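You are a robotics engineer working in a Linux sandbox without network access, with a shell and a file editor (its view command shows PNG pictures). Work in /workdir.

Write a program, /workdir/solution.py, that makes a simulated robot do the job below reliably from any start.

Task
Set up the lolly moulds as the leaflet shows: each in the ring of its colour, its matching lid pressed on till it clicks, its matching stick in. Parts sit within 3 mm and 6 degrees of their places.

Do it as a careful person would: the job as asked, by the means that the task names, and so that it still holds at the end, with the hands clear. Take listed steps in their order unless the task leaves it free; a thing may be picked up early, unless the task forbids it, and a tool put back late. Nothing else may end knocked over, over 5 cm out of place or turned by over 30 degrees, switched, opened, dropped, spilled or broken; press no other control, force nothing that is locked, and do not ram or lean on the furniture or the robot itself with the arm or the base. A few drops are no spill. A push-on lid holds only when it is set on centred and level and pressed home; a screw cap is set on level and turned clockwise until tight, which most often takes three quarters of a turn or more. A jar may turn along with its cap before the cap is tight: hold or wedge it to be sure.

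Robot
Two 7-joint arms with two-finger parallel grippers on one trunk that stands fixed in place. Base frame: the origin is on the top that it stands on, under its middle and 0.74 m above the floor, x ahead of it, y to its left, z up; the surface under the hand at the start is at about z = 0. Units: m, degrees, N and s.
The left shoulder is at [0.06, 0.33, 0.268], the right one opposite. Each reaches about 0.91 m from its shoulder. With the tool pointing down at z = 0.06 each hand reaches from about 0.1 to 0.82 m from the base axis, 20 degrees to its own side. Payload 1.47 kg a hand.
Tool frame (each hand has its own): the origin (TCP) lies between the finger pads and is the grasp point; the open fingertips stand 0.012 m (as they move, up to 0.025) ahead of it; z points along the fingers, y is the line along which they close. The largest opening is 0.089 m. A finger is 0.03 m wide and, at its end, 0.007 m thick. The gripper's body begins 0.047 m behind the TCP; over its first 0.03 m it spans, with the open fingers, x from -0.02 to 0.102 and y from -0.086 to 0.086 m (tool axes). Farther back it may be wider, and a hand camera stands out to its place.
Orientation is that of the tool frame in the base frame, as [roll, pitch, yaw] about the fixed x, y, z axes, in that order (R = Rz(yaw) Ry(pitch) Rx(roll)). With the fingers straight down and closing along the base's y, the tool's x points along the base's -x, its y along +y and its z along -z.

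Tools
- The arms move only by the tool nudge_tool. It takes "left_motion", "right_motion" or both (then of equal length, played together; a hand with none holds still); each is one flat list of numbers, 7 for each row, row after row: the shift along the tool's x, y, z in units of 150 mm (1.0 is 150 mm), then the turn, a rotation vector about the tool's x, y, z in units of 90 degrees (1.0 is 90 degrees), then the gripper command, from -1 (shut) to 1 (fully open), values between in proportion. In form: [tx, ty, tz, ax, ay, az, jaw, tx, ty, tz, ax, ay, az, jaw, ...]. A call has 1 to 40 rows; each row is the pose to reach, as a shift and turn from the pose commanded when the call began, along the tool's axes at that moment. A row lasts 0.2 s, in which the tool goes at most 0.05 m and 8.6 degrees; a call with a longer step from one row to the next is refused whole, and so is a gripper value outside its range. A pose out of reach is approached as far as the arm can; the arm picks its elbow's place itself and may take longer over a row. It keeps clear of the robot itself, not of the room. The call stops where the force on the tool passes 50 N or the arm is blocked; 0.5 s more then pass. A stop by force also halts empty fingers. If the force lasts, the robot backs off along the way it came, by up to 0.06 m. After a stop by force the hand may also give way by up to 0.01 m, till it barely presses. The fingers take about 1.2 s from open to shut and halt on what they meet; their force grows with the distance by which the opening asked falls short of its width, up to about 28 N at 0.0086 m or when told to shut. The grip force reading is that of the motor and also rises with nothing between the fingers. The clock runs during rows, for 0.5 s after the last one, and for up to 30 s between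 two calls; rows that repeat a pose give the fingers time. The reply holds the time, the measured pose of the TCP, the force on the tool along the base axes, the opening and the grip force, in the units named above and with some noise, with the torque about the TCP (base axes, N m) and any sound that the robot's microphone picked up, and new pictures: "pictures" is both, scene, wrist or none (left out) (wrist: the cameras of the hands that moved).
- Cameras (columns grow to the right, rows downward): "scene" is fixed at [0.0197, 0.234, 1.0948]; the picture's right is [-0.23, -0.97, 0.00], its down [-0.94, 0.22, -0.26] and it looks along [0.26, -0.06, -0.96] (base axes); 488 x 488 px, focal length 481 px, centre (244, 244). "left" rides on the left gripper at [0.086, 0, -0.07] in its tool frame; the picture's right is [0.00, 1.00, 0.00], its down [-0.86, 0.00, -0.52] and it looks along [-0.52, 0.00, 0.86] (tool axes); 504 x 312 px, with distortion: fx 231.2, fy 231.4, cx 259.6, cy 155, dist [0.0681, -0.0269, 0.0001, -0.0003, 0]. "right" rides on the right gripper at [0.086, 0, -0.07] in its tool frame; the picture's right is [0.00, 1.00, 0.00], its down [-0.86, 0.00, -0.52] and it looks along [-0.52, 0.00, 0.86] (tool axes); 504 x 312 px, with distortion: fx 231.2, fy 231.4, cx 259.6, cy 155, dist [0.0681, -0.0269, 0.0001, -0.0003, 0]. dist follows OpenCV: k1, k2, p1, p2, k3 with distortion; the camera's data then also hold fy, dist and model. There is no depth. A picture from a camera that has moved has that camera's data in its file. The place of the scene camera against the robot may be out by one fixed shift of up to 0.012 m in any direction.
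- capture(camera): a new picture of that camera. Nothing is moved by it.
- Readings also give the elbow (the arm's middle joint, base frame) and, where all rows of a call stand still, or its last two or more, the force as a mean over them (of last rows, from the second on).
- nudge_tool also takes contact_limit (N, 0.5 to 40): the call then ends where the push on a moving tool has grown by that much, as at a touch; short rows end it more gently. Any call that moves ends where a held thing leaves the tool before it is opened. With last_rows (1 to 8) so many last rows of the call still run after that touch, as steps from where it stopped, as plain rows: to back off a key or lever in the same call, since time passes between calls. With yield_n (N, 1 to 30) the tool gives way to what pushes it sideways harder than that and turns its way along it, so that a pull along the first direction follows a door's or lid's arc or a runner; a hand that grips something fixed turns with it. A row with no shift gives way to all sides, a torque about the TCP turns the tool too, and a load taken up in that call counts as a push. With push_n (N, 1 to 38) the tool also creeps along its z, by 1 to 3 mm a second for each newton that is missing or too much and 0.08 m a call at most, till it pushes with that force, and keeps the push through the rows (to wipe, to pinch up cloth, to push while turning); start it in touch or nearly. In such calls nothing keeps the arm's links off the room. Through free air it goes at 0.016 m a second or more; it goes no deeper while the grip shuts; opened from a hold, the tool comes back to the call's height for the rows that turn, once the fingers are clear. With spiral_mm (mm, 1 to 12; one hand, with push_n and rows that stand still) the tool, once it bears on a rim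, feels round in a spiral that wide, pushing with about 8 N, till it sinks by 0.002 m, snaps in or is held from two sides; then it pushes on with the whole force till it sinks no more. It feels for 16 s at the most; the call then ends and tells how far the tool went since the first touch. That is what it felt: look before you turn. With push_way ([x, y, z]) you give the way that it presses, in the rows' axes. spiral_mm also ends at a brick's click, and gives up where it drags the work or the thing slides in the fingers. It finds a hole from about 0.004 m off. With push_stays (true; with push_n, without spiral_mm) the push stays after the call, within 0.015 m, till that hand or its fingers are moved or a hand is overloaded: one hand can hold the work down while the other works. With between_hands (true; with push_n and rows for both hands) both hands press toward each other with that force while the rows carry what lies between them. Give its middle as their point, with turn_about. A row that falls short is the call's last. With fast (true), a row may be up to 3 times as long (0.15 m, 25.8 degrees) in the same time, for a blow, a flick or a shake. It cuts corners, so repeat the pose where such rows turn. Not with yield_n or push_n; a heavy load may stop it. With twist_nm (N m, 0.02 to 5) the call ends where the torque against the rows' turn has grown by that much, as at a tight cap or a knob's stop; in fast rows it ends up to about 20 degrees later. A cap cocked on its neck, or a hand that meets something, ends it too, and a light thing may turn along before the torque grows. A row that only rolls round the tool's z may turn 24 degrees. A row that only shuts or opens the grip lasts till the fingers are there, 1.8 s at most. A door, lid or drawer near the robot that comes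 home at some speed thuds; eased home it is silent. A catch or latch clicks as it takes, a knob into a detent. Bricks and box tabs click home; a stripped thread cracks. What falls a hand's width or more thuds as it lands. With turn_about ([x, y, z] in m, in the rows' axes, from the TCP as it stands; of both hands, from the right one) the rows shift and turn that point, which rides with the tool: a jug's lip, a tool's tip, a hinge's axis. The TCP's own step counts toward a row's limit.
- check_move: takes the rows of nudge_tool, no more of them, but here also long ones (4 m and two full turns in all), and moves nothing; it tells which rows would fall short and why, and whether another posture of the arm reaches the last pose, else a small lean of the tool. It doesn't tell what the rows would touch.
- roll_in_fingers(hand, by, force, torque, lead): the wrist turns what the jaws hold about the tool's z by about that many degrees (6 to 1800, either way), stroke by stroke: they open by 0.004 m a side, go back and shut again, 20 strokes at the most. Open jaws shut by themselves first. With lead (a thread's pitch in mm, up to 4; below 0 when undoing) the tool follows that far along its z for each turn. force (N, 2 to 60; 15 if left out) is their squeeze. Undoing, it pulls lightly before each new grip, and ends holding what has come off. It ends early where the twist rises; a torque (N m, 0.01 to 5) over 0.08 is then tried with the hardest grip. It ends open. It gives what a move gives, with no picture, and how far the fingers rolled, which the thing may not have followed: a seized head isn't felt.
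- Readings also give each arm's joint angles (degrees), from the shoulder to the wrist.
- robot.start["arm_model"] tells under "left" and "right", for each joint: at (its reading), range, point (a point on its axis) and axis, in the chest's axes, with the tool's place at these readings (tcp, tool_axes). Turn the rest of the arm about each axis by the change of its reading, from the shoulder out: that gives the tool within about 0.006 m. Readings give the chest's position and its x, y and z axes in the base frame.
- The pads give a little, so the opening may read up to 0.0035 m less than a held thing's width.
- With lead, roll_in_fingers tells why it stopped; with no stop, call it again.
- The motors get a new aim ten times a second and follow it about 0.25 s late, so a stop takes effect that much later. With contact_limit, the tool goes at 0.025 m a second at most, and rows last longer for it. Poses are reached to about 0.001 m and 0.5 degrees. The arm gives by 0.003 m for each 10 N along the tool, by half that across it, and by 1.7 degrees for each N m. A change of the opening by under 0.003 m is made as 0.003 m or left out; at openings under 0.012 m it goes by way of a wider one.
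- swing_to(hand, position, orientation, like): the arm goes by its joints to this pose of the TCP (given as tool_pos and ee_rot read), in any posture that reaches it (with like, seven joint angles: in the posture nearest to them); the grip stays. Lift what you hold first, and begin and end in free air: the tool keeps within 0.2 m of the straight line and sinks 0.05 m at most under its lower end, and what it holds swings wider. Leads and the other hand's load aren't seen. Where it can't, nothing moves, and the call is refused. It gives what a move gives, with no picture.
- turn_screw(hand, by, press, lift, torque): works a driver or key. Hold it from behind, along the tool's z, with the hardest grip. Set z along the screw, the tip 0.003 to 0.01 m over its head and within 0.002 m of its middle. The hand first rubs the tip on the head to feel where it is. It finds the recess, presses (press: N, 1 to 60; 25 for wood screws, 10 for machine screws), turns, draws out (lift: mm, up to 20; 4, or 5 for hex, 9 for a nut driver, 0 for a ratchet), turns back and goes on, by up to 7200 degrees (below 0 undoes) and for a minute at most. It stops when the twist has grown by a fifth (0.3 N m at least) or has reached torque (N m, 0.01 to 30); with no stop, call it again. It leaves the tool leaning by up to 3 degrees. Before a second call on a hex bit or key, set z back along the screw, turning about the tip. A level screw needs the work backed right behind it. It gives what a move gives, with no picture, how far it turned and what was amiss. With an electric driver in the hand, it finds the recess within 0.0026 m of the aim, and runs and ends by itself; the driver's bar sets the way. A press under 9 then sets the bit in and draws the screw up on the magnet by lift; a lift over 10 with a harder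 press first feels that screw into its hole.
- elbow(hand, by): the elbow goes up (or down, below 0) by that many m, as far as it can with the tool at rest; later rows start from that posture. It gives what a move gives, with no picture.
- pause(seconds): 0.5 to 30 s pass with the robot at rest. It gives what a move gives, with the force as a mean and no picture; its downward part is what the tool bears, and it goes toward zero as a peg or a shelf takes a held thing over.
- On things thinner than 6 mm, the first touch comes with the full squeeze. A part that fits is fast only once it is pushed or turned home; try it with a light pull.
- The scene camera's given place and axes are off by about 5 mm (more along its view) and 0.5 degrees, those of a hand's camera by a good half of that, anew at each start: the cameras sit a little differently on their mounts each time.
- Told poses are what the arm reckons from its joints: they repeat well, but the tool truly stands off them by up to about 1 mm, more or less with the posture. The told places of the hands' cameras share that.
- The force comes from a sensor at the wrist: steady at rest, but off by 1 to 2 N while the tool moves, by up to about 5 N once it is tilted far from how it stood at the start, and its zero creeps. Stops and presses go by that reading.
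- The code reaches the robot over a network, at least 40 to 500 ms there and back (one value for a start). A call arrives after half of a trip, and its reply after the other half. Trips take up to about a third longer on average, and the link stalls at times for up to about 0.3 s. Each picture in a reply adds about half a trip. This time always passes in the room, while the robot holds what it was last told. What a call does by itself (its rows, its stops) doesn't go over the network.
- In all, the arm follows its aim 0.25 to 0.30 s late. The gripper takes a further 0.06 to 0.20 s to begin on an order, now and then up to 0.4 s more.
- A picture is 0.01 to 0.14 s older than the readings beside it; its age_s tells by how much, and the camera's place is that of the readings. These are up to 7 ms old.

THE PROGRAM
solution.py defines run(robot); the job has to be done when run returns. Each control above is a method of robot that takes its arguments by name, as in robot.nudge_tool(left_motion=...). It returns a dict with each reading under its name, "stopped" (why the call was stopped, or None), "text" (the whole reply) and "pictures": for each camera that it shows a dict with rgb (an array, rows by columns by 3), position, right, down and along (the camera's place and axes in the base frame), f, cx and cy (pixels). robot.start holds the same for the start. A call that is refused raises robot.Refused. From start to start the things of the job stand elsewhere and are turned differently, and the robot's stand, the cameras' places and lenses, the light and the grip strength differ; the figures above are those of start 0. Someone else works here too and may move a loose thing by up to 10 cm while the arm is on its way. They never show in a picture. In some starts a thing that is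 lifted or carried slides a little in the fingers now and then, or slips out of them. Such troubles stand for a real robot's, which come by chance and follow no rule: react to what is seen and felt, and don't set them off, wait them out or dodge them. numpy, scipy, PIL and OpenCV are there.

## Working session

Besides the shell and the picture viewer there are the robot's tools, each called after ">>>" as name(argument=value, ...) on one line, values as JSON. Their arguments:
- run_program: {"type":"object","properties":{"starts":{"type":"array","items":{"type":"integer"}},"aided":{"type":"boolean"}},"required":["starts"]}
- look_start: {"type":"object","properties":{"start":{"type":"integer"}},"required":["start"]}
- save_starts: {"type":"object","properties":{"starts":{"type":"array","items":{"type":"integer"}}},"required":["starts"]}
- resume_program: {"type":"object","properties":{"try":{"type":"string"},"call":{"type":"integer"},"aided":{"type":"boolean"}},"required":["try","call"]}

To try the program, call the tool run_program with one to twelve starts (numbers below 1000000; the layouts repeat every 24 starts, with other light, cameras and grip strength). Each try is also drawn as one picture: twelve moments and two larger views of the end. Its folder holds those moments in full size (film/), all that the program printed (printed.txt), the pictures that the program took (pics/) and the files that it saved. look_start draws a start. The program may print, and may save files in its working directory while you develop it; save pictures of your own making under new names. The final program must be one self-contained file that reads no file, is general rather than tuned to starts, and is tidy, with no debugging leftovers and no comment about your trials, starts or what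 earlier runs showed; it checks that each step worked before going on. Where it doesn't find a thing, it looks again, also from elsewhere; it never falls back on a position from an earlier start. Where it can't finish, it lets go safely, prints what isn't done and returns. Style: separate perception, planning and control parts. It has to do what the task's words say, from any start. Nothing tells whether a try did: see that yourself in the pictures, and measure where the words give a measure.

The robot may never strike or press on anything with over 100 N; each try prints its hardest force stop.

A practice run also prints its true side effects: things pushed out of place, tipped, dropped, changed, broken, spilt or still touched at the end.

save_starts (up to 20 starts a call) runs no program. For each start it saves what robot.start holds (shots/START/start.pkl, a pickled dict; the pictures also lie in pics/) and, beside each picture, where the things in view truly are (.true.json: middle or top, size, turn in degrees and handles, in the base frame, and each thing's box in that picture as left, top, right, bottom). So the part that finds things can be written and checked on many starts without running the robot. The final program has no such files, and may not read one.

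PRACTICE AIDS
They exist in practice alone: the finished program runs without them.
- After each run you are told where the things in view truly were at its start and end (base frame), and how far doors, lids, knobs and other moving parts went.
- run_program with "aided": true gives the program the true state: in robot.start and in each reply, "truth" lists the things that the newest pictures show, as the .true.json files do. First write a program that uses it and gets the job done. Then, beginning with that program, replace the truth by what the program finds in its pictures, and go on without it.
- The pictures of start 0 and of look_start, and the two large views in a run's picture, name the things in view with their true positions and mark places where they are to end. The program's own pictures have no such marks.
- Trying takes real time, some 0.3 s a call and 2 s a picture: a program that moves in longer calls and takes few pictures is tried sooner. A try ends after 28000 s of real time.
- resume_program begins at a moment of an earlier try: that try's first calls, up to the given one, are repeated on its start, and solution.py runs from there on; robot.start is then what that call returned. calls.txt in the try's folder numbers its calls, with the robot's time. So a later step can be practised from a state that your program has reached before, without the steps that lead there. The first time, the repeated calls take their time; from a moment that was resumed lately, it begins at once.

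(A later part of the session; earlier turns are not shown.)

```bash
cd /workdir; wc -l src/*.py; cat build.sh; cat src/10_model.py
```

```text
  409 src/10_model.py
  637 src/20_perception.py
  340 src/30_planning.py
  109 src/40_control.py
   92 src/45_motion.py
  292 src/50_job.py
 1879 total
#!/bin/bash
cd /workdir
cat src/[0-9]*.py > dev/core.py
if [ "$1" = final ]; then grep -v '# DEV$' dev/core.py > solution.py; else cat dev/core.py dev/rec_tail.py > solution.py; fi
python3 -m py_compile solution.py
"""Sets up the lolly mould set: moulds into their rings, lids pressed on, sticks in.

The file has five parts: the model of the things and the robot, perception, planning, control,
and the job that ties them together. Lengths are in m; angles are in radians unless named degrees.
"""
import heapq
from collections import namedtuple
from contextlib import suppress
from dataclasses import dataclass, field
from itertools import combinations, product

import cv2
import numpy as np
from scipy.spatial.transform import Rotation

# ======================================================================================
# Model: the things, the room and the robot
# ======================================================================================

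UP = np.array([0.0, 0.0, 1.0])
HANDS = ("left", "right")
HUES = {"red": 2, "orange": 25, "yellow": 48, "green": 130, "blue": 215, "purple": 275}
COLOURS = tuple(HUES)

# A shape is a solid of revolution: convex pieces, each a list of (height over the foot, radius).
Shape = namedtuple("Shape", "name pieces")
MOULD = Shape("mould", (((0.0, 0.015), (0.075, 0.021)),))
LID = Shape("lid", (((0.0, 0.024), (0.014, 0.024)), ((0.014, 0.008), (0.024, 0.008))))
STICK = Shape("stick", (((0.0, 0.001), (0.005, 0.003), (0.066, 0.003)),
                        ((0.066, 0.010), (0.069, 0.010)),
                        ((0.069, 0.0065), (0.096, 0.0065), (0.099, 0.004))))
MOULD_TOP = Shape("mould", (((0.035, 0.0178), (0.075, 0.021)),))
STICK_HEAD = Shape("stick", STICK.pieces[1:])
STICK_BLADE = Shape("stick", STICK.pieces[:2])
RING = Shape("ring", (((0.0, 0.029),),))
WHOLE = {"mould": MOULD, "lid": LID, "stick": STICK}
SHOWN_AT_FIRST = {"ring": RING, "stick": STICK_HEAD, "mould": MOULD, "lid": LID}
SHOWN_SEATED = {"mould": MOULD_TOP, "lid": LID, "stick": STICK_HEAD}
SHOWN_HELD = {"mould": MOULD, "lid": LID, "stick": STICK_BLADE}
SEATED_ON = {"mould": "ring", "lid": "mould", "stick": "lid"}

RING_HOLE = 0.021
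RING_PITCH = 0.068
STAND_SIZE = np.array([0.212, 0.144, 0.041])
HOLDER_SIZE = np.array([0.244, 0.060, 0.080])
HOLDER_RAIL = 0.034
LEAFLET_WIDTH = 0.42
LEAFLET_HEIGHT = 0.265
LEAFLET_LEAN = 0.5
REST_HEIGHT = {"mould": 0.0, "lid": 0.0, "stick": 0.014, "ring": STAND_SIZE[2]}
SEAT_HEIGHT = {"mould": 0.006, "lid": 0.071, "stick": 0.029}
MOUTH_HEIGHT = {"mould": 0.041, "lid": 0.081, "stick": 0.095}

UPPER_ARM = np.array([0.0525, 0.0, 0.293])
FOREARM = np.array([-0.0775, 0.0, 0.3426])
WRIST = np.array([-0.076, 0.0, 0.2468])
TOOL_AT_ZERO = np.diag([-1.0, -1.0, 1.0])
FULL_OPENING = 0.089

# Capsules (link, end, end, radius) of the right arm at zero angles, from its shoulder.
LINK_CAPSULES = (
    (0, (0, 0, -0.25), (0, 0, -0.05), 0.048), (1, (0, 0, 0), (0, 0.05, 0), 0.052),
    (2, (0, 0.082, 0), (0, 0.082, 0.11), 0.050), (2, (0, 0.04, 0.12), (0, 0, 0.12), 0.050),
    (2, (0, 0, 0.16), (0, 0, 0.20), 0.048), (3, (0.015, 0.012, 0.24), (0.0525, 0.012, 0.293), 0.048),
    (4, (0.0525, -0.03, 0.293), (0.0525, -0.076, 0.293), 0.049),
    (4, (0.015, -0.076, 0.335), (-0.025, -0.076, 0.38), 0.047),
    (4, (-0.025, -0.04, 0.385), (-0.025, 0, 0.39), 0.045), (4, (-0.025, 0, 0.44), (-0.025, 0, 0.49), 0.043),
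    (5, (-0.025, -0.025, 0.53), (-0.025, -0.06, 0.57), 0.038),
    (5, (-0.025, -0.06, 0.60), (-0.025, -0.06, 0.636), 0.038),
    (6, (-0.025, 0, 0.636), (-0.101, 0, 0.636), 0.044), (6, (-0.101, 0, 0.67), (-0.101, 0, 0.71), 0.042))
MAST_CAPSULES = (((0, 0, 0.02), (0, 0, 0.05), 0.052), ((0, 0, 0.11), (-0.25, 0, 0.85), 0.022))


def log(*words):  # DEV
    pass  # DEV
def other(hand):
    return HANDS[1 - HANDS.index(hand)]


def unit(vector):
    return vector / np.linalg.norm(vector, axis=-1, keepdims=True)


def turn(vector):
    """The rotation matrix of a rotation vector."""
    return Rotation.from_rotvec(vector).as_matrix()


def about(axis, angles):
    """Rotation matrices about the y axis (1) or the z axis (2) for an array of angles."""
    angles = np.asarray(angles, float)
    i, j = (axis + 1) % 3, (axis + 2) % 3
    matrices = np.zeros(angles.shape + (3, 3))
    matrices[..., axis, axis] = 1
    matrices[..., i, i] = matrices[..., j, j] = np.cos(angles)
    matrices[..., j, i] = np.sin(angles)
    matrices[..., i, j] = -np.sin(angles)
    return matrices


def shortest_turn(start, end):
    """The least rotation that takes one unit vector to another."""
    cross = np.cross(start, end)
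    sine = np.linalg.norm(cross)
    if sine < 1e-9:
        return np.eye(3) if start @ end > 0 else turn(np.pi * unit(np.cross(start, [0.6, 0.8, 0.1])))
    return turn(cross / sine * np.arctan2(sine, start @ end))


def angle_between(a, b):
    return float(np.arccos(np.clip(a @ b, -1, 1)))


def beads(start, end, spacing):
    """Points from start to end, at most the spacing apart."""
    start, end = np.array(start, float), np.array(end, float)
    return np.linspace(start, end, int(np.ceil(np.linalg.norm(end - start) / spacing)) + 1)


def fingertip_reach(opening):
    """How far the fingertips stand ahead of the TCP: the fingers swing on 55 mm links."""
    return np.sqrt(0.055 ** 2 - (opening / 2 - 0.009) ** 2) - 0.0297


@dataclass
class Pose:
    position: np.ndarray
    axes: np.ndarray

    def shifted(self, shift):
        return Pose(self.position + shift, self.axes)

    def inverse(self):
        return Pose(-self.axes.T @ self.position, self.axes.T)


@dataclass
class Body:
    """A round coloured thing: the middle of its foot and the way of its axis."""
    shape: Shape
    colour: str
    foot: np.ndarray
    axis: np.ndarray = field(default_factory=UP.copy)

    @property
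    def name(self):
        return self.shape.name

    @property
    def key(self):
        return self.name, self.colour

    @property
    def height(self):
        return self.shape.pieces[-1][-1][0]

    @property
    def middle(self):
        return self.at((self.shape.pieces[0][0][0] + self.height) / 2)

    @property
    def tilt(self):
        return angle_between(self.axis, UP)

    @property
    def lowest(self):
        return np.vstack(self.rims())[:, 2].min()

    def at(self, height):
        return self.foot + height * self.axis

    def carried(self, pose):
        """The body as seen from outside a frame with that pose."""
        return Body(self.shape, self.colour, pose.position + pose.axes @ self.foot, pose.axes @ self.axis)

    def placed(self, foot, axis=UP):
        return Body(self.shape, self.colour, np.array(foot, float), np.array(axis, float))

    def shown_as(self, shape):
        return Body(shape, self.colour, self.foot, self.axis)

    def rims(self, count=40):
        """Points on the circles that bound each convex piece."""
        angles = np.linspace(0, 2 * np.pi, count, endpoint=False)
        circle = np.column_stack([np.cos(angles), np.sin(angles)]) @ shortest_turn(UP, self.axis)[:, :2].T
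        return [np.vstack([self.at(height) + radius * circle for height, radius in piece])
                for piece in self.shape.pieces]

    def spheres(self):
        """Small spheres (x, y, z, radius) that cover the body's surface."""
        points = [beads(a, b, 0.015) for rim in self.rims(8) for a, b in zip(rim[:8], rim[-8:])]
        return np.column_stack([np.vstack(points), np.full(sum(map(len, points)), 0.002)])


Box = namedtuple("Box", "frame half")


def box_distance(points, box):
    outside = np.abs((points - box.frame.position) @ box.frame.axes) - box.half
    return np.linalg.norm(np.maximum(outside, 0), axis=-1) + np.minimum(outside.max(-1), 0)


def row_frame(points):
    """The middle of some points on the table, and axes with x along their longest way."""
    points = np.array(points)[:, :2]
    way = np.linalg.svd(points - points.mean(0))[2][0]
    return Pose(np.append(points.mean(0), 0.0), about(2, np.arctan2(way[1], way[0])))


class World:
    """What is known of the room. Until they are measured, wall and leaflet are taken to be close."""

    def __init__(self):
        self.bodies = {}
        self.seated = set()
        self.slots = {}
        self.strays = {}
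        self.wall = -0.46
        self.leaflet = Pose(np.array([0.45, 0.0, 0.0]), np.eye(3))
        self.leaflet_width = 2.0

    def put(self, *bodies):
        for body in bodies:
            self.bodies[body.key] = body
            self.strays.pop(body.key, None)
            if body.shape is STICK_HEAD and abs(body.foot[2] - REST_HEIGHT["stick"]) < 0.002:
                self._note_slot(body)

    def put_seated(self, part):
        self.put(self.seat(part).shown_as(SHOWN_SEATED[part.name]))
        self.seated.add(part.key)

    def lose(self, body):
        """Notes that a part has left its known place, and must be looked for near it."""
        self.bodies.pop(body.key, None)
        self.seated.discard(body.key)
        self.strays[body.key] = body.middle

    def rings(self):
        return [body for body in self.bodies.values() if body.shape is RING]

    def _note_slot(self, stick):
        """Notes where a stick stands in the holder. If it stands elsewhere than before, so does the holder."""
        shift = stick.foot - self.slots.setdefault(stick.colour, stick.foot)
        for colour in self.slots if np.linalg.norm(shift) > 0.01 else [stick.colour]:
            self.slots[colour] = self.slots[colour] + shift

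    def stand(self):
        """The rings and all that sits in them."""
        return self.rings() + [self.bodies[key] for key in self.seated]

    def stand_middle(self):
        return np.mean([ring.foot for ring in self.rings()], 0)

    def loose(self):
        return [body for key, body in self.bodies.items() if body.shape is not RING and key not in self.seated]

    def missing(self):
        return [(name, colour) for name in SHOWN_AT_FIRST for colour in COLOURS if (name, colour) not in self.bodies]

    def can_seat(self, key):
        """Whether the step before is done for that part."""
        name, colour = key
        return name == "mould" or (SEATED_ON[name], colour) in self.seated

    def seat(self, part):
        """The part where it belongs: in its ring, or on the part of the step before."""
        base = self.bodies[SEATED_ON[part.name], part.colour]
        return part.placed(np.append(base.foot[:2], SEAT_HEIGHT[part.name]))

    def furniture(self):
        """The stand and the stick holder, as boxes that are mirrored in the table."""
        boxes = []
        if self.rings():
            boxes.append(Box(row_frame([ring.foot for ring in self.rings()]), STAND_SIZE * [0.5, 0.5, 1]))
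        if len(self.slots) > 1:
            frame = row_frame(list(self.slots.values()))
            boxes.append(Box(frame, np.array([HOLDER_SIZE[0] / 2, HOLDER_RAIL / 2, HOLDER_SIZE[2]])))
            boxes.append(Box(frame, np.array([HOLDER_SIZE[0] / 2, HOLDER_SIZE[1] / 2, 0.012])))
        return boxes

    def leaflet_distance(self, points):
        x, y, z = np.moveaxis((points - self.leaflet.position) @ self.leaflet.axes, -1, 0)
        return np.max([(LEAFLET_LEAN * z - x) / np.hypot(1, LEAFLET_LEAN), np.abs(y) - self.leaflet_width / 2,
                       z - LEAFLET_HEIGHT], 0)


def hand_spheres(opening):
    """Spheres (x, y, z, radius) in the tool frame that cover the gripper and its camera."""
    tip, half = fingertip_reach(opening), opening / 2
    side = [(x, half + 0.004 + back / 12, tip - 0.004 - back, 0.0045 + back / 12)
            for x in (-0.011, 0, 0.011) for back in (0, 0.012, 0.024)]
    side += [(x, half + out, tip - back, 0.012)
             for x in (-0.007, 0.007) for out, back in ((0.011, 0.045), (0.027, 0.062))]
    side += [(0, half / 2 + 0.033, -0.062, 0.018), (0, 0.04, -0.09, 0.022),
             (0, 0.018, -0.077, 0.030), (0, 0.014, -0.11, 0.039)]
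    middle = [(0, 0, -0.15, 0.042), (0.086, 0, -0.073, 0.025), (0.058, 0, -0.1, 0.015), (-0.04, 0, -0.165, 0.013)]
    return np.vstack([side, np.array(side) * [1, -1, 1, 1], middle])


class Arm:
    """The kinematics of one arm, for arrays of postures. The left arm mirrors the right one."""

    def __init__(self, hand, model, chest):
        self.side = 1.0 if hand == "right" else -1.0
        self.signs = np.array([self.side, 1] * 3 + [self.side])
        self.shoulder = np.array(chest) + model["point"][0]
        self.low, self.high = np.radians(model["range"]).T
        spheres = [(link, *point * [1, self.side, 1], radius)
                   for link, a, b, radius in LINK_CAPSULES for point in beads(a, b, 0.045)]
        self.links = np.array([sphere[0] for sphere in spheres])
        self.centres = np.array([sphere[1:4] for sphere in spheres])
        self.radii = np.array([sphere[4] for sphere in spheres])
        wrist = UPPER_ARM + FOREARM
        self.pivots = np.array([[0, 0, 0]] * 3 + [UPPER_ARM, wrist, wrist, wrist + WRIST])

    def frames(self, postures):
        """Each link's rotation and shift from its place at zero angles."""
        axes = [np.tile(np.eye(3), (len(postures), 1, 1))]
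        shifts = [np.tile(self.shoulder, (len(postures), 1))]
        for joint, pivot in enumerate(self.pivots):
            axes.append(axes[-1] @ about(1 if joint % 2 else 2, postures[:, joint] * self.signs[joint]))
            shifts.append(shifts[-1] + (axes[-2] - axes[-1]) @ pivot)
        return np.stack(axes, 1), np.stack(shifts, 1)

    def tools(self, postures):
        axes, shifts = self.frames(postures)
        return axes[:, 7] @ self.pivots[6] + shifts[:, 7], axes[:, 7] @ TOOL_AT_ZERO

    def tool(self, posture):
        positions, axes = self.tools(posture[None])
        return Pose(positions[0], axes[0])

    def link_centres(self, postures):
        axes, shifts = self.frames(postures)
        return np.einsum("nsij,sj->nsi", axes[:, self.links], self.centres) + shifts[:, self.links]

    def spheres(self, posture, opening):
        """Spheres (x, y, z, radius) that cover the arm and its hand."""
        tool, hand = self.tool(posture), hand_spheres(opening)
        hand[:, :3] = tool.position + hand[:, :3] @ tool.axes.T
        return np.vstack([np.column_stack([self.link_centres(posture[None])[0], self.radii]), hand])

    def alike(self, one, another):
        """Whether two postures put the elbow, the forearm and the tool at nearly the same places."""
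        pair = np.array([one, another])
        positions, axes = self.tools(pair)
        return (np.linalg.norm(np.subtract(*self.link_centres(pair)), axis=1)[self.links > 2].max() < 0.035
                and np.linalg.norm(np.subtract(*positions)) < 0.005 and np.abs(np.subtract(*axes)).max() < 0.03)

    def room_in_joints(self, postures):
        return np.minimum(postures - self.low, self.high - postures).min(-1)

    def solutions(self, positions, axes):
        """Postures within the joint ranges for some tool poses, and the pose that each belongs to.

        With the last joint fixed, the wrist's middle is known and the rest follows in closed form.
        """
        last = np.radians(np.arange(-168, 169, 4.0))
        owner = np.repeat(np.arange(len(positions)), len(last))
        q7 = np.tile(last, len(positions))
        hand = axes[owner] @ TOOL_AT_ZERO @ about(2, -q7)
        wrist = positions[owner] - hand @ WRIST - self.shoulder
        upper, fore = np.linalg.norm(UPPER_ARM), np.linalg.norm(FOREARM)
        bend = ((wrist ** 2).sum(1) - upper ** 2 - fore ** 2) / (2 * upper * fore)
        q4 = np.arccos(np.clip(bend, -1, 1)) + angle_between(UPPER_ARM / upper, FOREARM / fore)
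        from_forearm = about(1, -q4) @ UPPER_ARM + FOREARM
        from_hand = np.einsum("nji,nj->ni", hand, wrist)
        lean = from_forearm[:, 2] / np.hypot(from_hand[:, 0], from_hand[:, 2])
        exists = (np.abs(bend) < 0.985) & (np.abs(lean) < 1)
        postures = []
        for flip in (1, -1):
            q6 = flip * np.arccos(np.clip(lean, -1, 1)) - np.arctan2(from_hand[:, 0], from_hand[:, 2])
            seen = np.einsum("nij,nj->ni", about(1, q6), from_hand)
            q5 = np.arctan2(0, from_forearm[:, 0]) - np.arctan2(seen[:, 1], seen[:, 0])
            top = hand @ about(1, -q6) @ about(2, -q5) @ about(1, -q4)
            for back in (1, -1):
                q1 = np.arctan2(back * top[:, 1, 2], back * top[:, 0, 2])
                q2 = back * np.arccos(np.clip(top[:, 2, 2], -1, 1))
                q3 = np.arctan2(back * top[:, 2, 1], -back * top[:, 2, 0])
                postures.append(np.column_stack([q1, q2, q3, q4, q5, q6, q7]))
        postures = np.vstack(postures) * self.signs
        postures = (postures - self.low) % (2 * np.pi) + self.low
        good = np.tile(exists, 4) & (self.room_in_joints(postures) > np.radians(4))
        return postures[good], np.tile(owner, 4)[good]

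    def follow(self, postures, positions, axes, rounds=3):
        """The postures that the least joint motion leads to near tool poses, and how far they miss."""
        for _ in range(rounds):
            links, shifts = self.frames(postures)
            pivots = np.einsum("njab,jb->nja", links[:, 1:], self.pivots) + shifts[:, 1:]
            ways = np.stack([links[:, j + 1, :, 1 if j % 2 else 2] * self.signs[j] for j in range(7)], 1)
            jacobian = np.concatenate([np.cross(ways, pivots[:, 6:] - pivots), ways], 2)
            off = Rotation.from_matrix(axes @ (links[:, 7] @ TOOL_AT_ZERO).transpose(0, 2, 1)).as_rotvec()
            error = np.hstack([positions - pivots[:, 6], off])
            normal = jacobian.transpose(0, 2, 1) @ jacobian + 1e-5 * np.eye(6)
            step = (jacobian @ np.linalg.solve(normal, error[..., None]))[..., 0]
            postures = postures + step / np.maximum(1, np.abs(step).max(1, keepdims=True) / 0.4)
        return postures, np.linalg.norm(self.tools(postures)[0] - positions, axis=1)


def wrist_family(postures):
    """0 for a wrist that is bent the usual way, else 1 or -1 by the way that the forearm is rolled over."""
    return np.where(postures[..., 5] > np.radians(-15), 0, np.sign(postures[..., 4]))


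MAST = np.array([(*point, radius) for a, b, radius in MAST_CAPSULES for point in beads(a, b, 0.025)])
MAST_PLATE = Box(Pose(np.array([-0.025, 0.0, 0.104]), np.eye(3)), np.array([0.098, 0.026, 0.011]))
```

```bash
cd /workdir; cat src/30_planning.py | head -c 29000
```

```text
# ======================================================================================
# Planning: clear postures, strokes and routes
# ======================================================================================

PARK = np.radians([12, 10, 0, 47, 0, 123, 0])
JOINT_LEVERS = np.array([0.6, 0.6, 0.4, 0.45, 0.25, 0.25, 0.12])
JOINT_COSTS = np.array([0.3, 0.3, 0.3, 0.3, 0.3, 0.3, 0.12])
ROBOT_MARGIN = 0.008
ROOM_MARGIN = 0.012
LEAST_GAP = 0.002
ROUTE_MARGIN = 0.012
HEADINGS = np.radians(np.arange(0, 360, 15))
PLAY = 0.018
CARRY_HEIGHT = 0.145
STAND_BACK = {"mould": 0.0, "lid": 0.03, "stick": 0.035}
WRISTS = (0, 1, -1)
# How far from upright a part may be let go on the table, in degrees: it then stands, or lies ready for another turn.
RELEASE_TILTS = {"mould": (0, 85), "lid": (0, 25, 40, 55, 90), "stick": ()}

# A grasp: how high on the part's axis the fingertips cross it, how wide the part is there, how far the tool
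# is tilted against the axis, how far toward the fingers' lower corner and behind their ends the crossing lies,
# and whether the part can be seated when held so.
Grasp = namedtuple("Grasp", "tip width tilt aside depth seats")
Plan = namedtuple("Plan", "cost hand grasp wrist")

# A stroke is the tool's way between a work pose and a posture over it, as a list of shifts from the work pose.
Stroke = namedtuple("Stroke", "cost work way posture")


def either_way(*degrees):
    return [sign * np.radians(angle) for angle in degrees for sign in (1, -1)]


GRASPS = {
    "mould": [Grasp(0.056, 0.042, tilt, 0.0, 0.0, True) for tilt in [0.0, *either_way(20, 35, 45, 58, 125, 140)]],
    "lid": [Grasp(0.0147 + 0.007 * abs(np.sin(tilt)), 0.016, tilt, 0.008, 0.0, tilt == 0)
            for tilt in [0.0, *either_way(12, 22, 35, 45)]]
    + [Grasp(0.007, 0.048, tilt, 0.0, 0.004, False) for tilt in either_way(35, 50, 65, 80, 95, 110, 125, 140)],
    "stick": [Grasp(0.072, 0.013, 0.0, 0.0, 0.0, True)]
    + [Grasp(0.080, 0.013, tilt, 0.007, 0.0, True) for tilt in either_way(20, 35, 45, 55, 65)]}


def body_distance(points, body):
    """The distance to a body whose pieces are taken as cylinders."""
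    along = (points - body.foot) @ body.axis
    across = np.sqrt(np.maximum(((points - body.foot) ** 2).sum(-1) - along ** 2, 0))
    gaps = [np.maximum(across - max(radius for _, radius in piece),
                       np.maximum(piece[0][0] - along, along - piece[-1][0])) for piece in body.shape.pieces]
    return np.min(gaps, 0)


def sphere_gaps(centres, radii, others, other_radii):
    """For each row of spheres, the least gap to the other spheres."""
    squares = ((centres ** 2).sum(-1)[..., None] + (others ** 2).sum(-1)[..., None, :]
               - 2 * centres @ np.swapaxes(others, -1, -2))
    return (np.sqrt(np.maximum(squares, 0)) - radii[:, None] - other_radii).min((-1, -2))


class Space:
    """The room as one arm meets it, with a given opening of its hand and perhaps a load."""

    def __init__(self, world, arm, other_arm, opening, load=None, skip=(), margin=0.0):
        self.world, self.arm, self.margin = world, arm, margin
        self.robot = np.vstack([other_arm, MAST])
        self.gripper = hand_spheres(opening)
        self.laden = self.gripper if load is None else np.vstack([self.gripper, load.spheres()])
        self.boxes = world.furniture()
        self.bodies = [body for key, body in world.bodies.items() if key not in skip and body.shape is not RING]

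    def thing_distance(self, points):
        """The distance from points to the table and the things on it."""
        distance = np.minimum(points[..., 2], 0.12)
        low = points[..., 2] < 0.22
        if low.any():
            gaps = [box_distance(points[low], box) for box in self.boxes]
            gaps += [body_distance(points[low], body) for body in self.bodies]
            distance[low] = np.min(gaps + [distance[low]], 0)
        return distance

    def room_distance(self, points):
        return np.minimum(self.world.leaflet_distance(points), points[..., 1] - self.world.wall)

    def _gaps(self, centres, radii):
        plate = box_distance(centres, MAST_PLATE)
        return np.min([(self.thing_distance(centres) - radii).min(-1) - self.margin,
                       (self.room_distance(centres) - radii).min(-1) - ROOM_MARGIN,
                       (plate - radii).min(-1) - ROBOT_MARGIN,
                       sphere_gaps(centres, radii, self.robot[:, :3], self.robot[:, 3]) - ROBOT_MARGIN], 0)

    def hand_gaps(self, positions, axes, laden=False):
        spheres = self.laden if laden else self.gripper
        return self._gaps(positions[:, None] + spheres[:, :3] @ axes.transpose(0, 2, 1), spheres[:, 3])

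    def arm_gaps(self, postures):
        """How far the arm's links stay from the room, and its far links and hand from its near ones."""
        arm = self.arm
        centres = arm.link_centres(postures)
        positions, axes = arm.tools(postures)
        hand = positions[:, None] + self.gripper[:, :3] @ axes.transpose(0, 2, 1)
        moving, near, far = arm.links > 1, arm.links < 3, arm.links > 4
        return np.min([self._gaps(centres[:, moving], arm.radii[moving]),
                       sphere_gaps(centres[:, far], arm.radii[far], centres[:, near], arm.radii[near]) - ROBOT_MARGIN,
                       sphere_gaps(hand, self.gripper[:, 3], centres[:, ~far], arm.radii[~far]) - ROBOT_MARGIN], 0)

    def gaps(self, postures):
        return np.minimum(self.arm_gaps(postures), self.hand_gaps(*self.arm.tools(postures), laden=True))

    def posture_costs(self, postures, present):
        """Favours an upright elbow, a straight wrist, room in the joints and little travel."""
        swivel = np.abs(postures[:, 2] * np.sin(postures[:, 1])) + 0.5 * np.abs(postures[:, 4])
        cramped = np.maximum(0, 1 - self.arm.room_in_joints(postures) / np.radians(25)) ** 2
        return swivel + 2 * cramped + 0.5 * np.abs(postures - present) @ JOINT_COSTS

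    def strokes(self, poses, ways, present, wrist=0):
        """The feasible strokes to some work poses with one family of the wrist, best first.

        For each pose, ways lists shifts from it, in order, up to the top of the stroke.
        """
        positions = np.array([pose.position for pose in poses])
        axes = np.array([pose.axes for pose in poses])
        ways = np.array(ways, float)
        corners = np.concatenate([np.zeros_like(ways[:, :1]), ways], 1)
        shifts = np.concatenate([np.linspace(a, b, 4)[1:] for a, b in
                                 zip(corners.transpose(1, 0, 2), ways.transpose(1, 0, 2))])
        hand_gaps = np.min([self.hand_gaps(positions + shift, axes) for shift in [0.0, *shifts]], 0)
        for shift in shifts[2:]:
            hand_gaps[self.hand_gaps(positions + shift, axes, laden=True) < 0] = 0
        usable = np.flatnonzero(hand_gaps > LEAST_GAP)
        if not len(usable):
            return []
        postures, owners = self.arm.solutions(positions[usable], axes[usable])
        kept = wrist_family(postures) == wrist
        postures, owners = postures[kept], usable[owners[kept]]
        costs = crowding(hand_gaps, 0.025)[owners] + self.posture_costs(postures, present)
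        order = np.argsort(costs)
        found = []
        for batch in np.array_split(order, max(1, len(order) // 200)):
            if len(found) >= 30 or not len(batch):
                break
            gaps = self.arm_gaps(postures[batch])
            batch, gaps = batch[gaps > LEAST_GAP], gaps[gaps > LEAST_GAP]
            if not len(batch):
                continue
            rising, which = postures[batch], owners[batch]
            for shift in shifts:
                rising, missed = self.arm.follow(rising, positions[which] + shift[which], axes[which])
                sound = (missed < 5e-4) & (self.arm.room_in_joints(rising) > np.radians(3)) & (rising[:, 3] > 0.62)
                gaps = np.where(sound, np.minimum(gaps, self.arm_gaps(rising)), -1)
            found += [Stroke(costs[k] + crowding(gap, 0.03), poses[owner], ways[owner], posture)
                      for k, gap, owner, posture in zip(batch, gaps, which, rising) if gap > LEAST_GAP]
        return sorted(found, key=lambda stroke: stroke.cost)

    def route(self, start, goal):
        """Postures that lead from one posture to another by clear joint moves, or None."""
        nodes = np.array([start, goal])
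        node_gaps = self.gaps(nodes)
        if self._clear(start, goal, node_gaps):
            return [goal]
        vias = self._vias(start, goal)
        via_gaps = self.gaps(vias)
        keep = via_gaps > min(LEAST_GAP, node_gaps.max())
        keep &= np.isin(wrist_family(vias), wrist_family(nodes))
        nodes, node_gaps = np.vstack([nodes, vias[keep]]), np.append(node_gaps, via_gaps[keep])
        lengths = np.linalg.norm((nodes[:, None] - nodes) * JOINT_LEVERS, axis=2) + 0.15
        queue, reached = [(0.0, 0.0, 0, ())], set()
        for _ in range(2500):
            if not queue:
                break
            _, gone, node, trail = heapq.heappop(queue)
            if node in reached or trail and not self._clear(nodes[trail[-1]], nodes[node],
                                                            node_gaps[[trail[-1], node]]):
                continue
            if node == 1:
                return [nodes[k] for k in trail[1:]] + [goal]
            reached.add(node)
            for other in set(range(len(nodes))) - reached:
                so_far = gone + lengths[node, other]
                heapq.heappush(queue, (so_far + (other != 1) * lengths[other, 1], so_far, other, trail + (node,)))
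        return None

    def _clear(self, start, goal, end_gaps):
        """Whether a joint move keeps its distance; near an end it may be as close as that end is."""
        length = np.abs(goal - start) @ JOINT_LEVERS
        shares = np.linspace(0, 1, int(length / 0.025) + 3)[1:-1]
        needed = np.min([np.full(len(shares), LEAST_GAP), end_gaps[0] - 0.001 + 0.05 * shares * length,
                         end_gaps[1] - 0.001 + 0.05 * (1 - shares) * length], 0)
        postures = start + shares[:, None] * (goal - start)
        return all((self.gaps(postures[k::3]) >= needed[k::3]).all() for k in range(min(3, len(shares))))

    def _vias(self, start, goal):
        """Postures near the direct move, with the hand raised or drawn aside, and some over the table."""
        shares = np.array([0, 0.25, 0.5, 0.75, 1])
        offsets = np.array([(0, 0, 0.04), (0, 0, 0.1), (0, 0, 0.22), (0.08, 0, 0.03), (0.16, 0, 0.1), (0.3, 0, 0.12),
                            (-0.1, 0, 0.08), (0.05, 0.12, 0.08), (0.05, -0.12, 0.08)])
        postures = np.repeat(start + shares[:, None] * (goal - start), len(offsets), 0)
        positions, axes = self.arm.tools(postures)
        postures, _ = self.arm.follow(postures, positions + np.tile(offsets, (len(shares), 1)), axes, rounds=8)
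        general = np.radians([(heading + twist, lean, -twist, bend, 0, 180 - lean - bend, 0)
                              for heading in (-45, 15, 60) for twist in (0, 45) for lean, bend in ((0, 90), (-15, 125))])
        general[:, 6] = (start[6] + goal[6]) / 2
        postures = np.vstack([postures, general, PARK])
        return postures[self.arm.room_in_joints(postures) > np.radians(2)]

    def pieces(self, start, goal):
        """Splits a joint move until the tool keeps near the straight line of each piece.

        The robot finds a posture with the forearm rolled far over only from a similar one.
        """
        shares = np.linspace(0, 1, 9)[:, None]
        positions = self.arm.tools(start + shares * (goal - start))[0]
        astray = np.linalg.norm(positions - positions[0] - shares * (positions[-1] - positions[0]), axis=1).max()
        easy = min(max(abs(start[4]), abs(goal[4])), np.abs(goal - start)[:6].max()) < np.radians(45)
        if easy and astray < 0.15 and positions[:, 2].min() > positions[[0, -1], 2].min() - 0.03:
            return [goal]
        middle = (start + goal) / 2
        return self.pieces(start, middle) + self.pieces(middle, goal)


def crowding(gaps, wanted):
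    return 3 * np.clip(1 - gaps / wanted, 0, None) ** 2


def downward(heading):
    """Tool axes with the fingers straight down and the camera on the side away from the heading."""
    return about(2, heading) @ np.diag([-1.0, 1.0, -1.0])


def grasp_pose(part, grasp, heading):
    """The tool's pose for a grasp, turned by the heading about the part's axis. At 0 the fingers close level."""
    frame = about(2, np.arctan2(part.axis[1], part.axis[0])) @ about(1, part.tilt)
    axes = frame @ downward(heading) @ about(1, grasp.tilt)
    aside = grasp.aside * np.clip(-axes[2, 0] / 0.2, -1, 1)
    return Pose(part.at(grasp.tip) - axes @ [aside, 0, fingertip_reach(grasp.width) - grasp.depth], axes)


def aligned(axes, load, target):
    """The tool's pose, with axes near the given ones, that brings its load to the target."""
    axes = shortest_turn(axes @ load.axis, target.axis) @ axes
    return Pose(target.foot - axes @ load.foot, axes)


class Planner:
    """Chooses hands, grasps and strokes. It counts on the idle arm being parked."""

    def __init__(self, world, arms, posture_of):
        self.world, self.arms, self.posture_of = world, arms, posture_of

    def space(self, hand, opening, load=None, skip=()):
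        idle = self.arms[other(hand)].spheres(PARK, FULL_OPENING)
        return Space(self.world, self.arms[hand], idle, opening, load, skip)

    def picks(self, hand, part, grasp, wrist):
        """Strokes that take the part. They lead back along the tool, or straight out of a holder, and then up."""
        poses = [grasp_pose(part, grasp, heading) for heading in HEADINGS]
        poses = [pose for pose in poses if pose.axes[2, 2] < -0.42 and abs(pose.axes[2, 1]) < 0.3]
        if not poses:
            return []
        enclosed = any(box_distance(part.foot, box) < -0.005 for box in self.world.furniture())
        points, ways = np.vstack(part.rims(12)) - part.at(grasp.tip), []
        for pose in poses:
            back = part.axis if enclosed else -pose.axes[:, 2]
            rise = max(0.01, CARRY_HEIGHT - min(part.lowest, part.foot[2]) - 0.075 * back[2])
            ways.append([min(0.06, (points @ back).max() + 0.01) * back, 0.075 * back, 0.075 * back + rise * UP])
        space = self.space(hand, grasp.width + PLAY, None if enclosed else part.carried(poses[0].inverse()), {part.key})
        return space.strokes(poses, ways, self.posture_of(hand), wrist)

    def placings(self, hand, load, grasp, wrist, target):
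        """Strokes that set the load down. At their top the hand stands back, so that the camera sees past the load."""
        level = aligned(downward(0.0), load, target)
        pivot = target.middle
        poses = [Pose(pivot + spin @ (level.position - pivot), spin @ level.axes) for spin in about(2, HEADINGS)]
        ways = [[approach_height(target) * UP, (approach_height(target) + 0.012) * UP,
                 (CARRY_HEIGHT - target.lowest) * UP + STAND_BACK[load.name] * unit(np.cross(pose.axes[:, 1], UP))]
                for pose in poses]
        skip = {load.key} | {(name, load.colour) for name in WHOLE if (name, load.colour) in self.world.seated}
        return self.space(hand, grasp.width + PLAY, load, skip).strokes(poses, ways, self.posture_of(hand), wrist)

    def direct(self, part, active=None):
        """The best plan to pick a part and seat it with one hand, or None. A laden wrist does not roll over."""
        seat = self.world.seat(part)
        for grasp in (grasp for grasp in GRASPS[part.name] if grasp.seats):
            plans = []
            for wrist in WRISTS:
                for hand in HANDS:
                    picks = self.picks(hand, part, grasp, wrist)
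                    placings = picks and self.placings(hand, part.carried(picks[0].work.inverse()), grasp, wrist, seat)
                    if placings:
                        cost = picks[0].cost + placings[0].cost + 0.8 * (hand != active)
                        plans.append(Plan(cost, hand, grasp, wrist))
                if plans and min(plans).cost < 6:
                    break
            if plans:
                return min(plans)
        return None

    def free_spots(self, key):
        """Places on the table with room for a part, the roomiest first."""
        space = self.space(HANDS[0], 0.0, skip={key})
        spots = np.array([(x, y, 0.0) for x in np.arange(0.2, 0.53, 0.02) for y in np.arange(-0.55, 0.56, 0.02)])
        room = np.min([space.room_distance(spots)] + [box_distance(spots, box) for box in space.boxes]
                      + [body_distance(spots + 0.007 * UP, body) for body in space.bodies], 0)
        scores = np.minimum(room, 0.1) - 0.1 * np.linalg.norm(spots - [0.35, 0, 0], axis=1)
        chosen = []
        for index in np.argsort(-scores):
            if room[index] > 0.045 and all(np.linalg.norm(spots[index] - spot) > 0.08 for spot in chosen):
                chosen.append(spots[index])
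        return chosen[:10]

    def stopover(self, hand, load, grasp, wrist, tilt):
        """Strokes that let the load go on the table, at that tilt, at a place from where it can be seated."""
        axes = downward(0.0) @ about(1, np.sign(grasp.tilt) * (abs(grasp.tilt) - tilt))
        hanging = load.carried(Pose(np.zeros(3), axes)) if tilt else load.placed(np.zeros(3))
        if abs(grasp.tilt) - tilt > np.radians(66):
            return []
        for spot in self.free_spots(load.key):
            target = hanging.placed(hanging.foot + spot - [*hanging.middle[:2], hanging.lowest], hanging.axis)
            strokes = self.placings(hand, load, grasp, wrist, target)
            if strokes and self.direct(load.placed(spot)):
                return strokes
        return []

    def choose(self, part, active):
        """A plan that seats the part, or else leaves it more upright or easier to get at; None if there is neither."""
        plan = self.direct(part, active)
        if plan is not None:
            return plan
        picks = [(Plan(stroke.cost + 4 * abs(grasp.tilt), hand, grasp, wrist), stroke.work)
                 for grasp, hand, wrist in product(GRASPS[part.name], HANDS, WRISTS)
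                 for stroke in self.picks(hand, part, grasp, wrist)[:1]]
        for tilt in np.radians(RELEASE_TILTS[part.name]):
            for plan, work in sorted(picks, key=lambda pick: pick[0].cost)[:8] if tilt <= max(0, part.tilt - 0.5) else ():
                if self.stopover(plan.hand, part.carried(work.inverse()), plan.grasp, plan.wrist, tilt):
                    return plan
        return None


def approach_height(target):
    """How far over the target a load still hangs free of its seat."""
    return (MOUTH_HEIGHT[target.name] - target.foot[2] if target.lowest > 0.003 else 0.004) + 0.011
```

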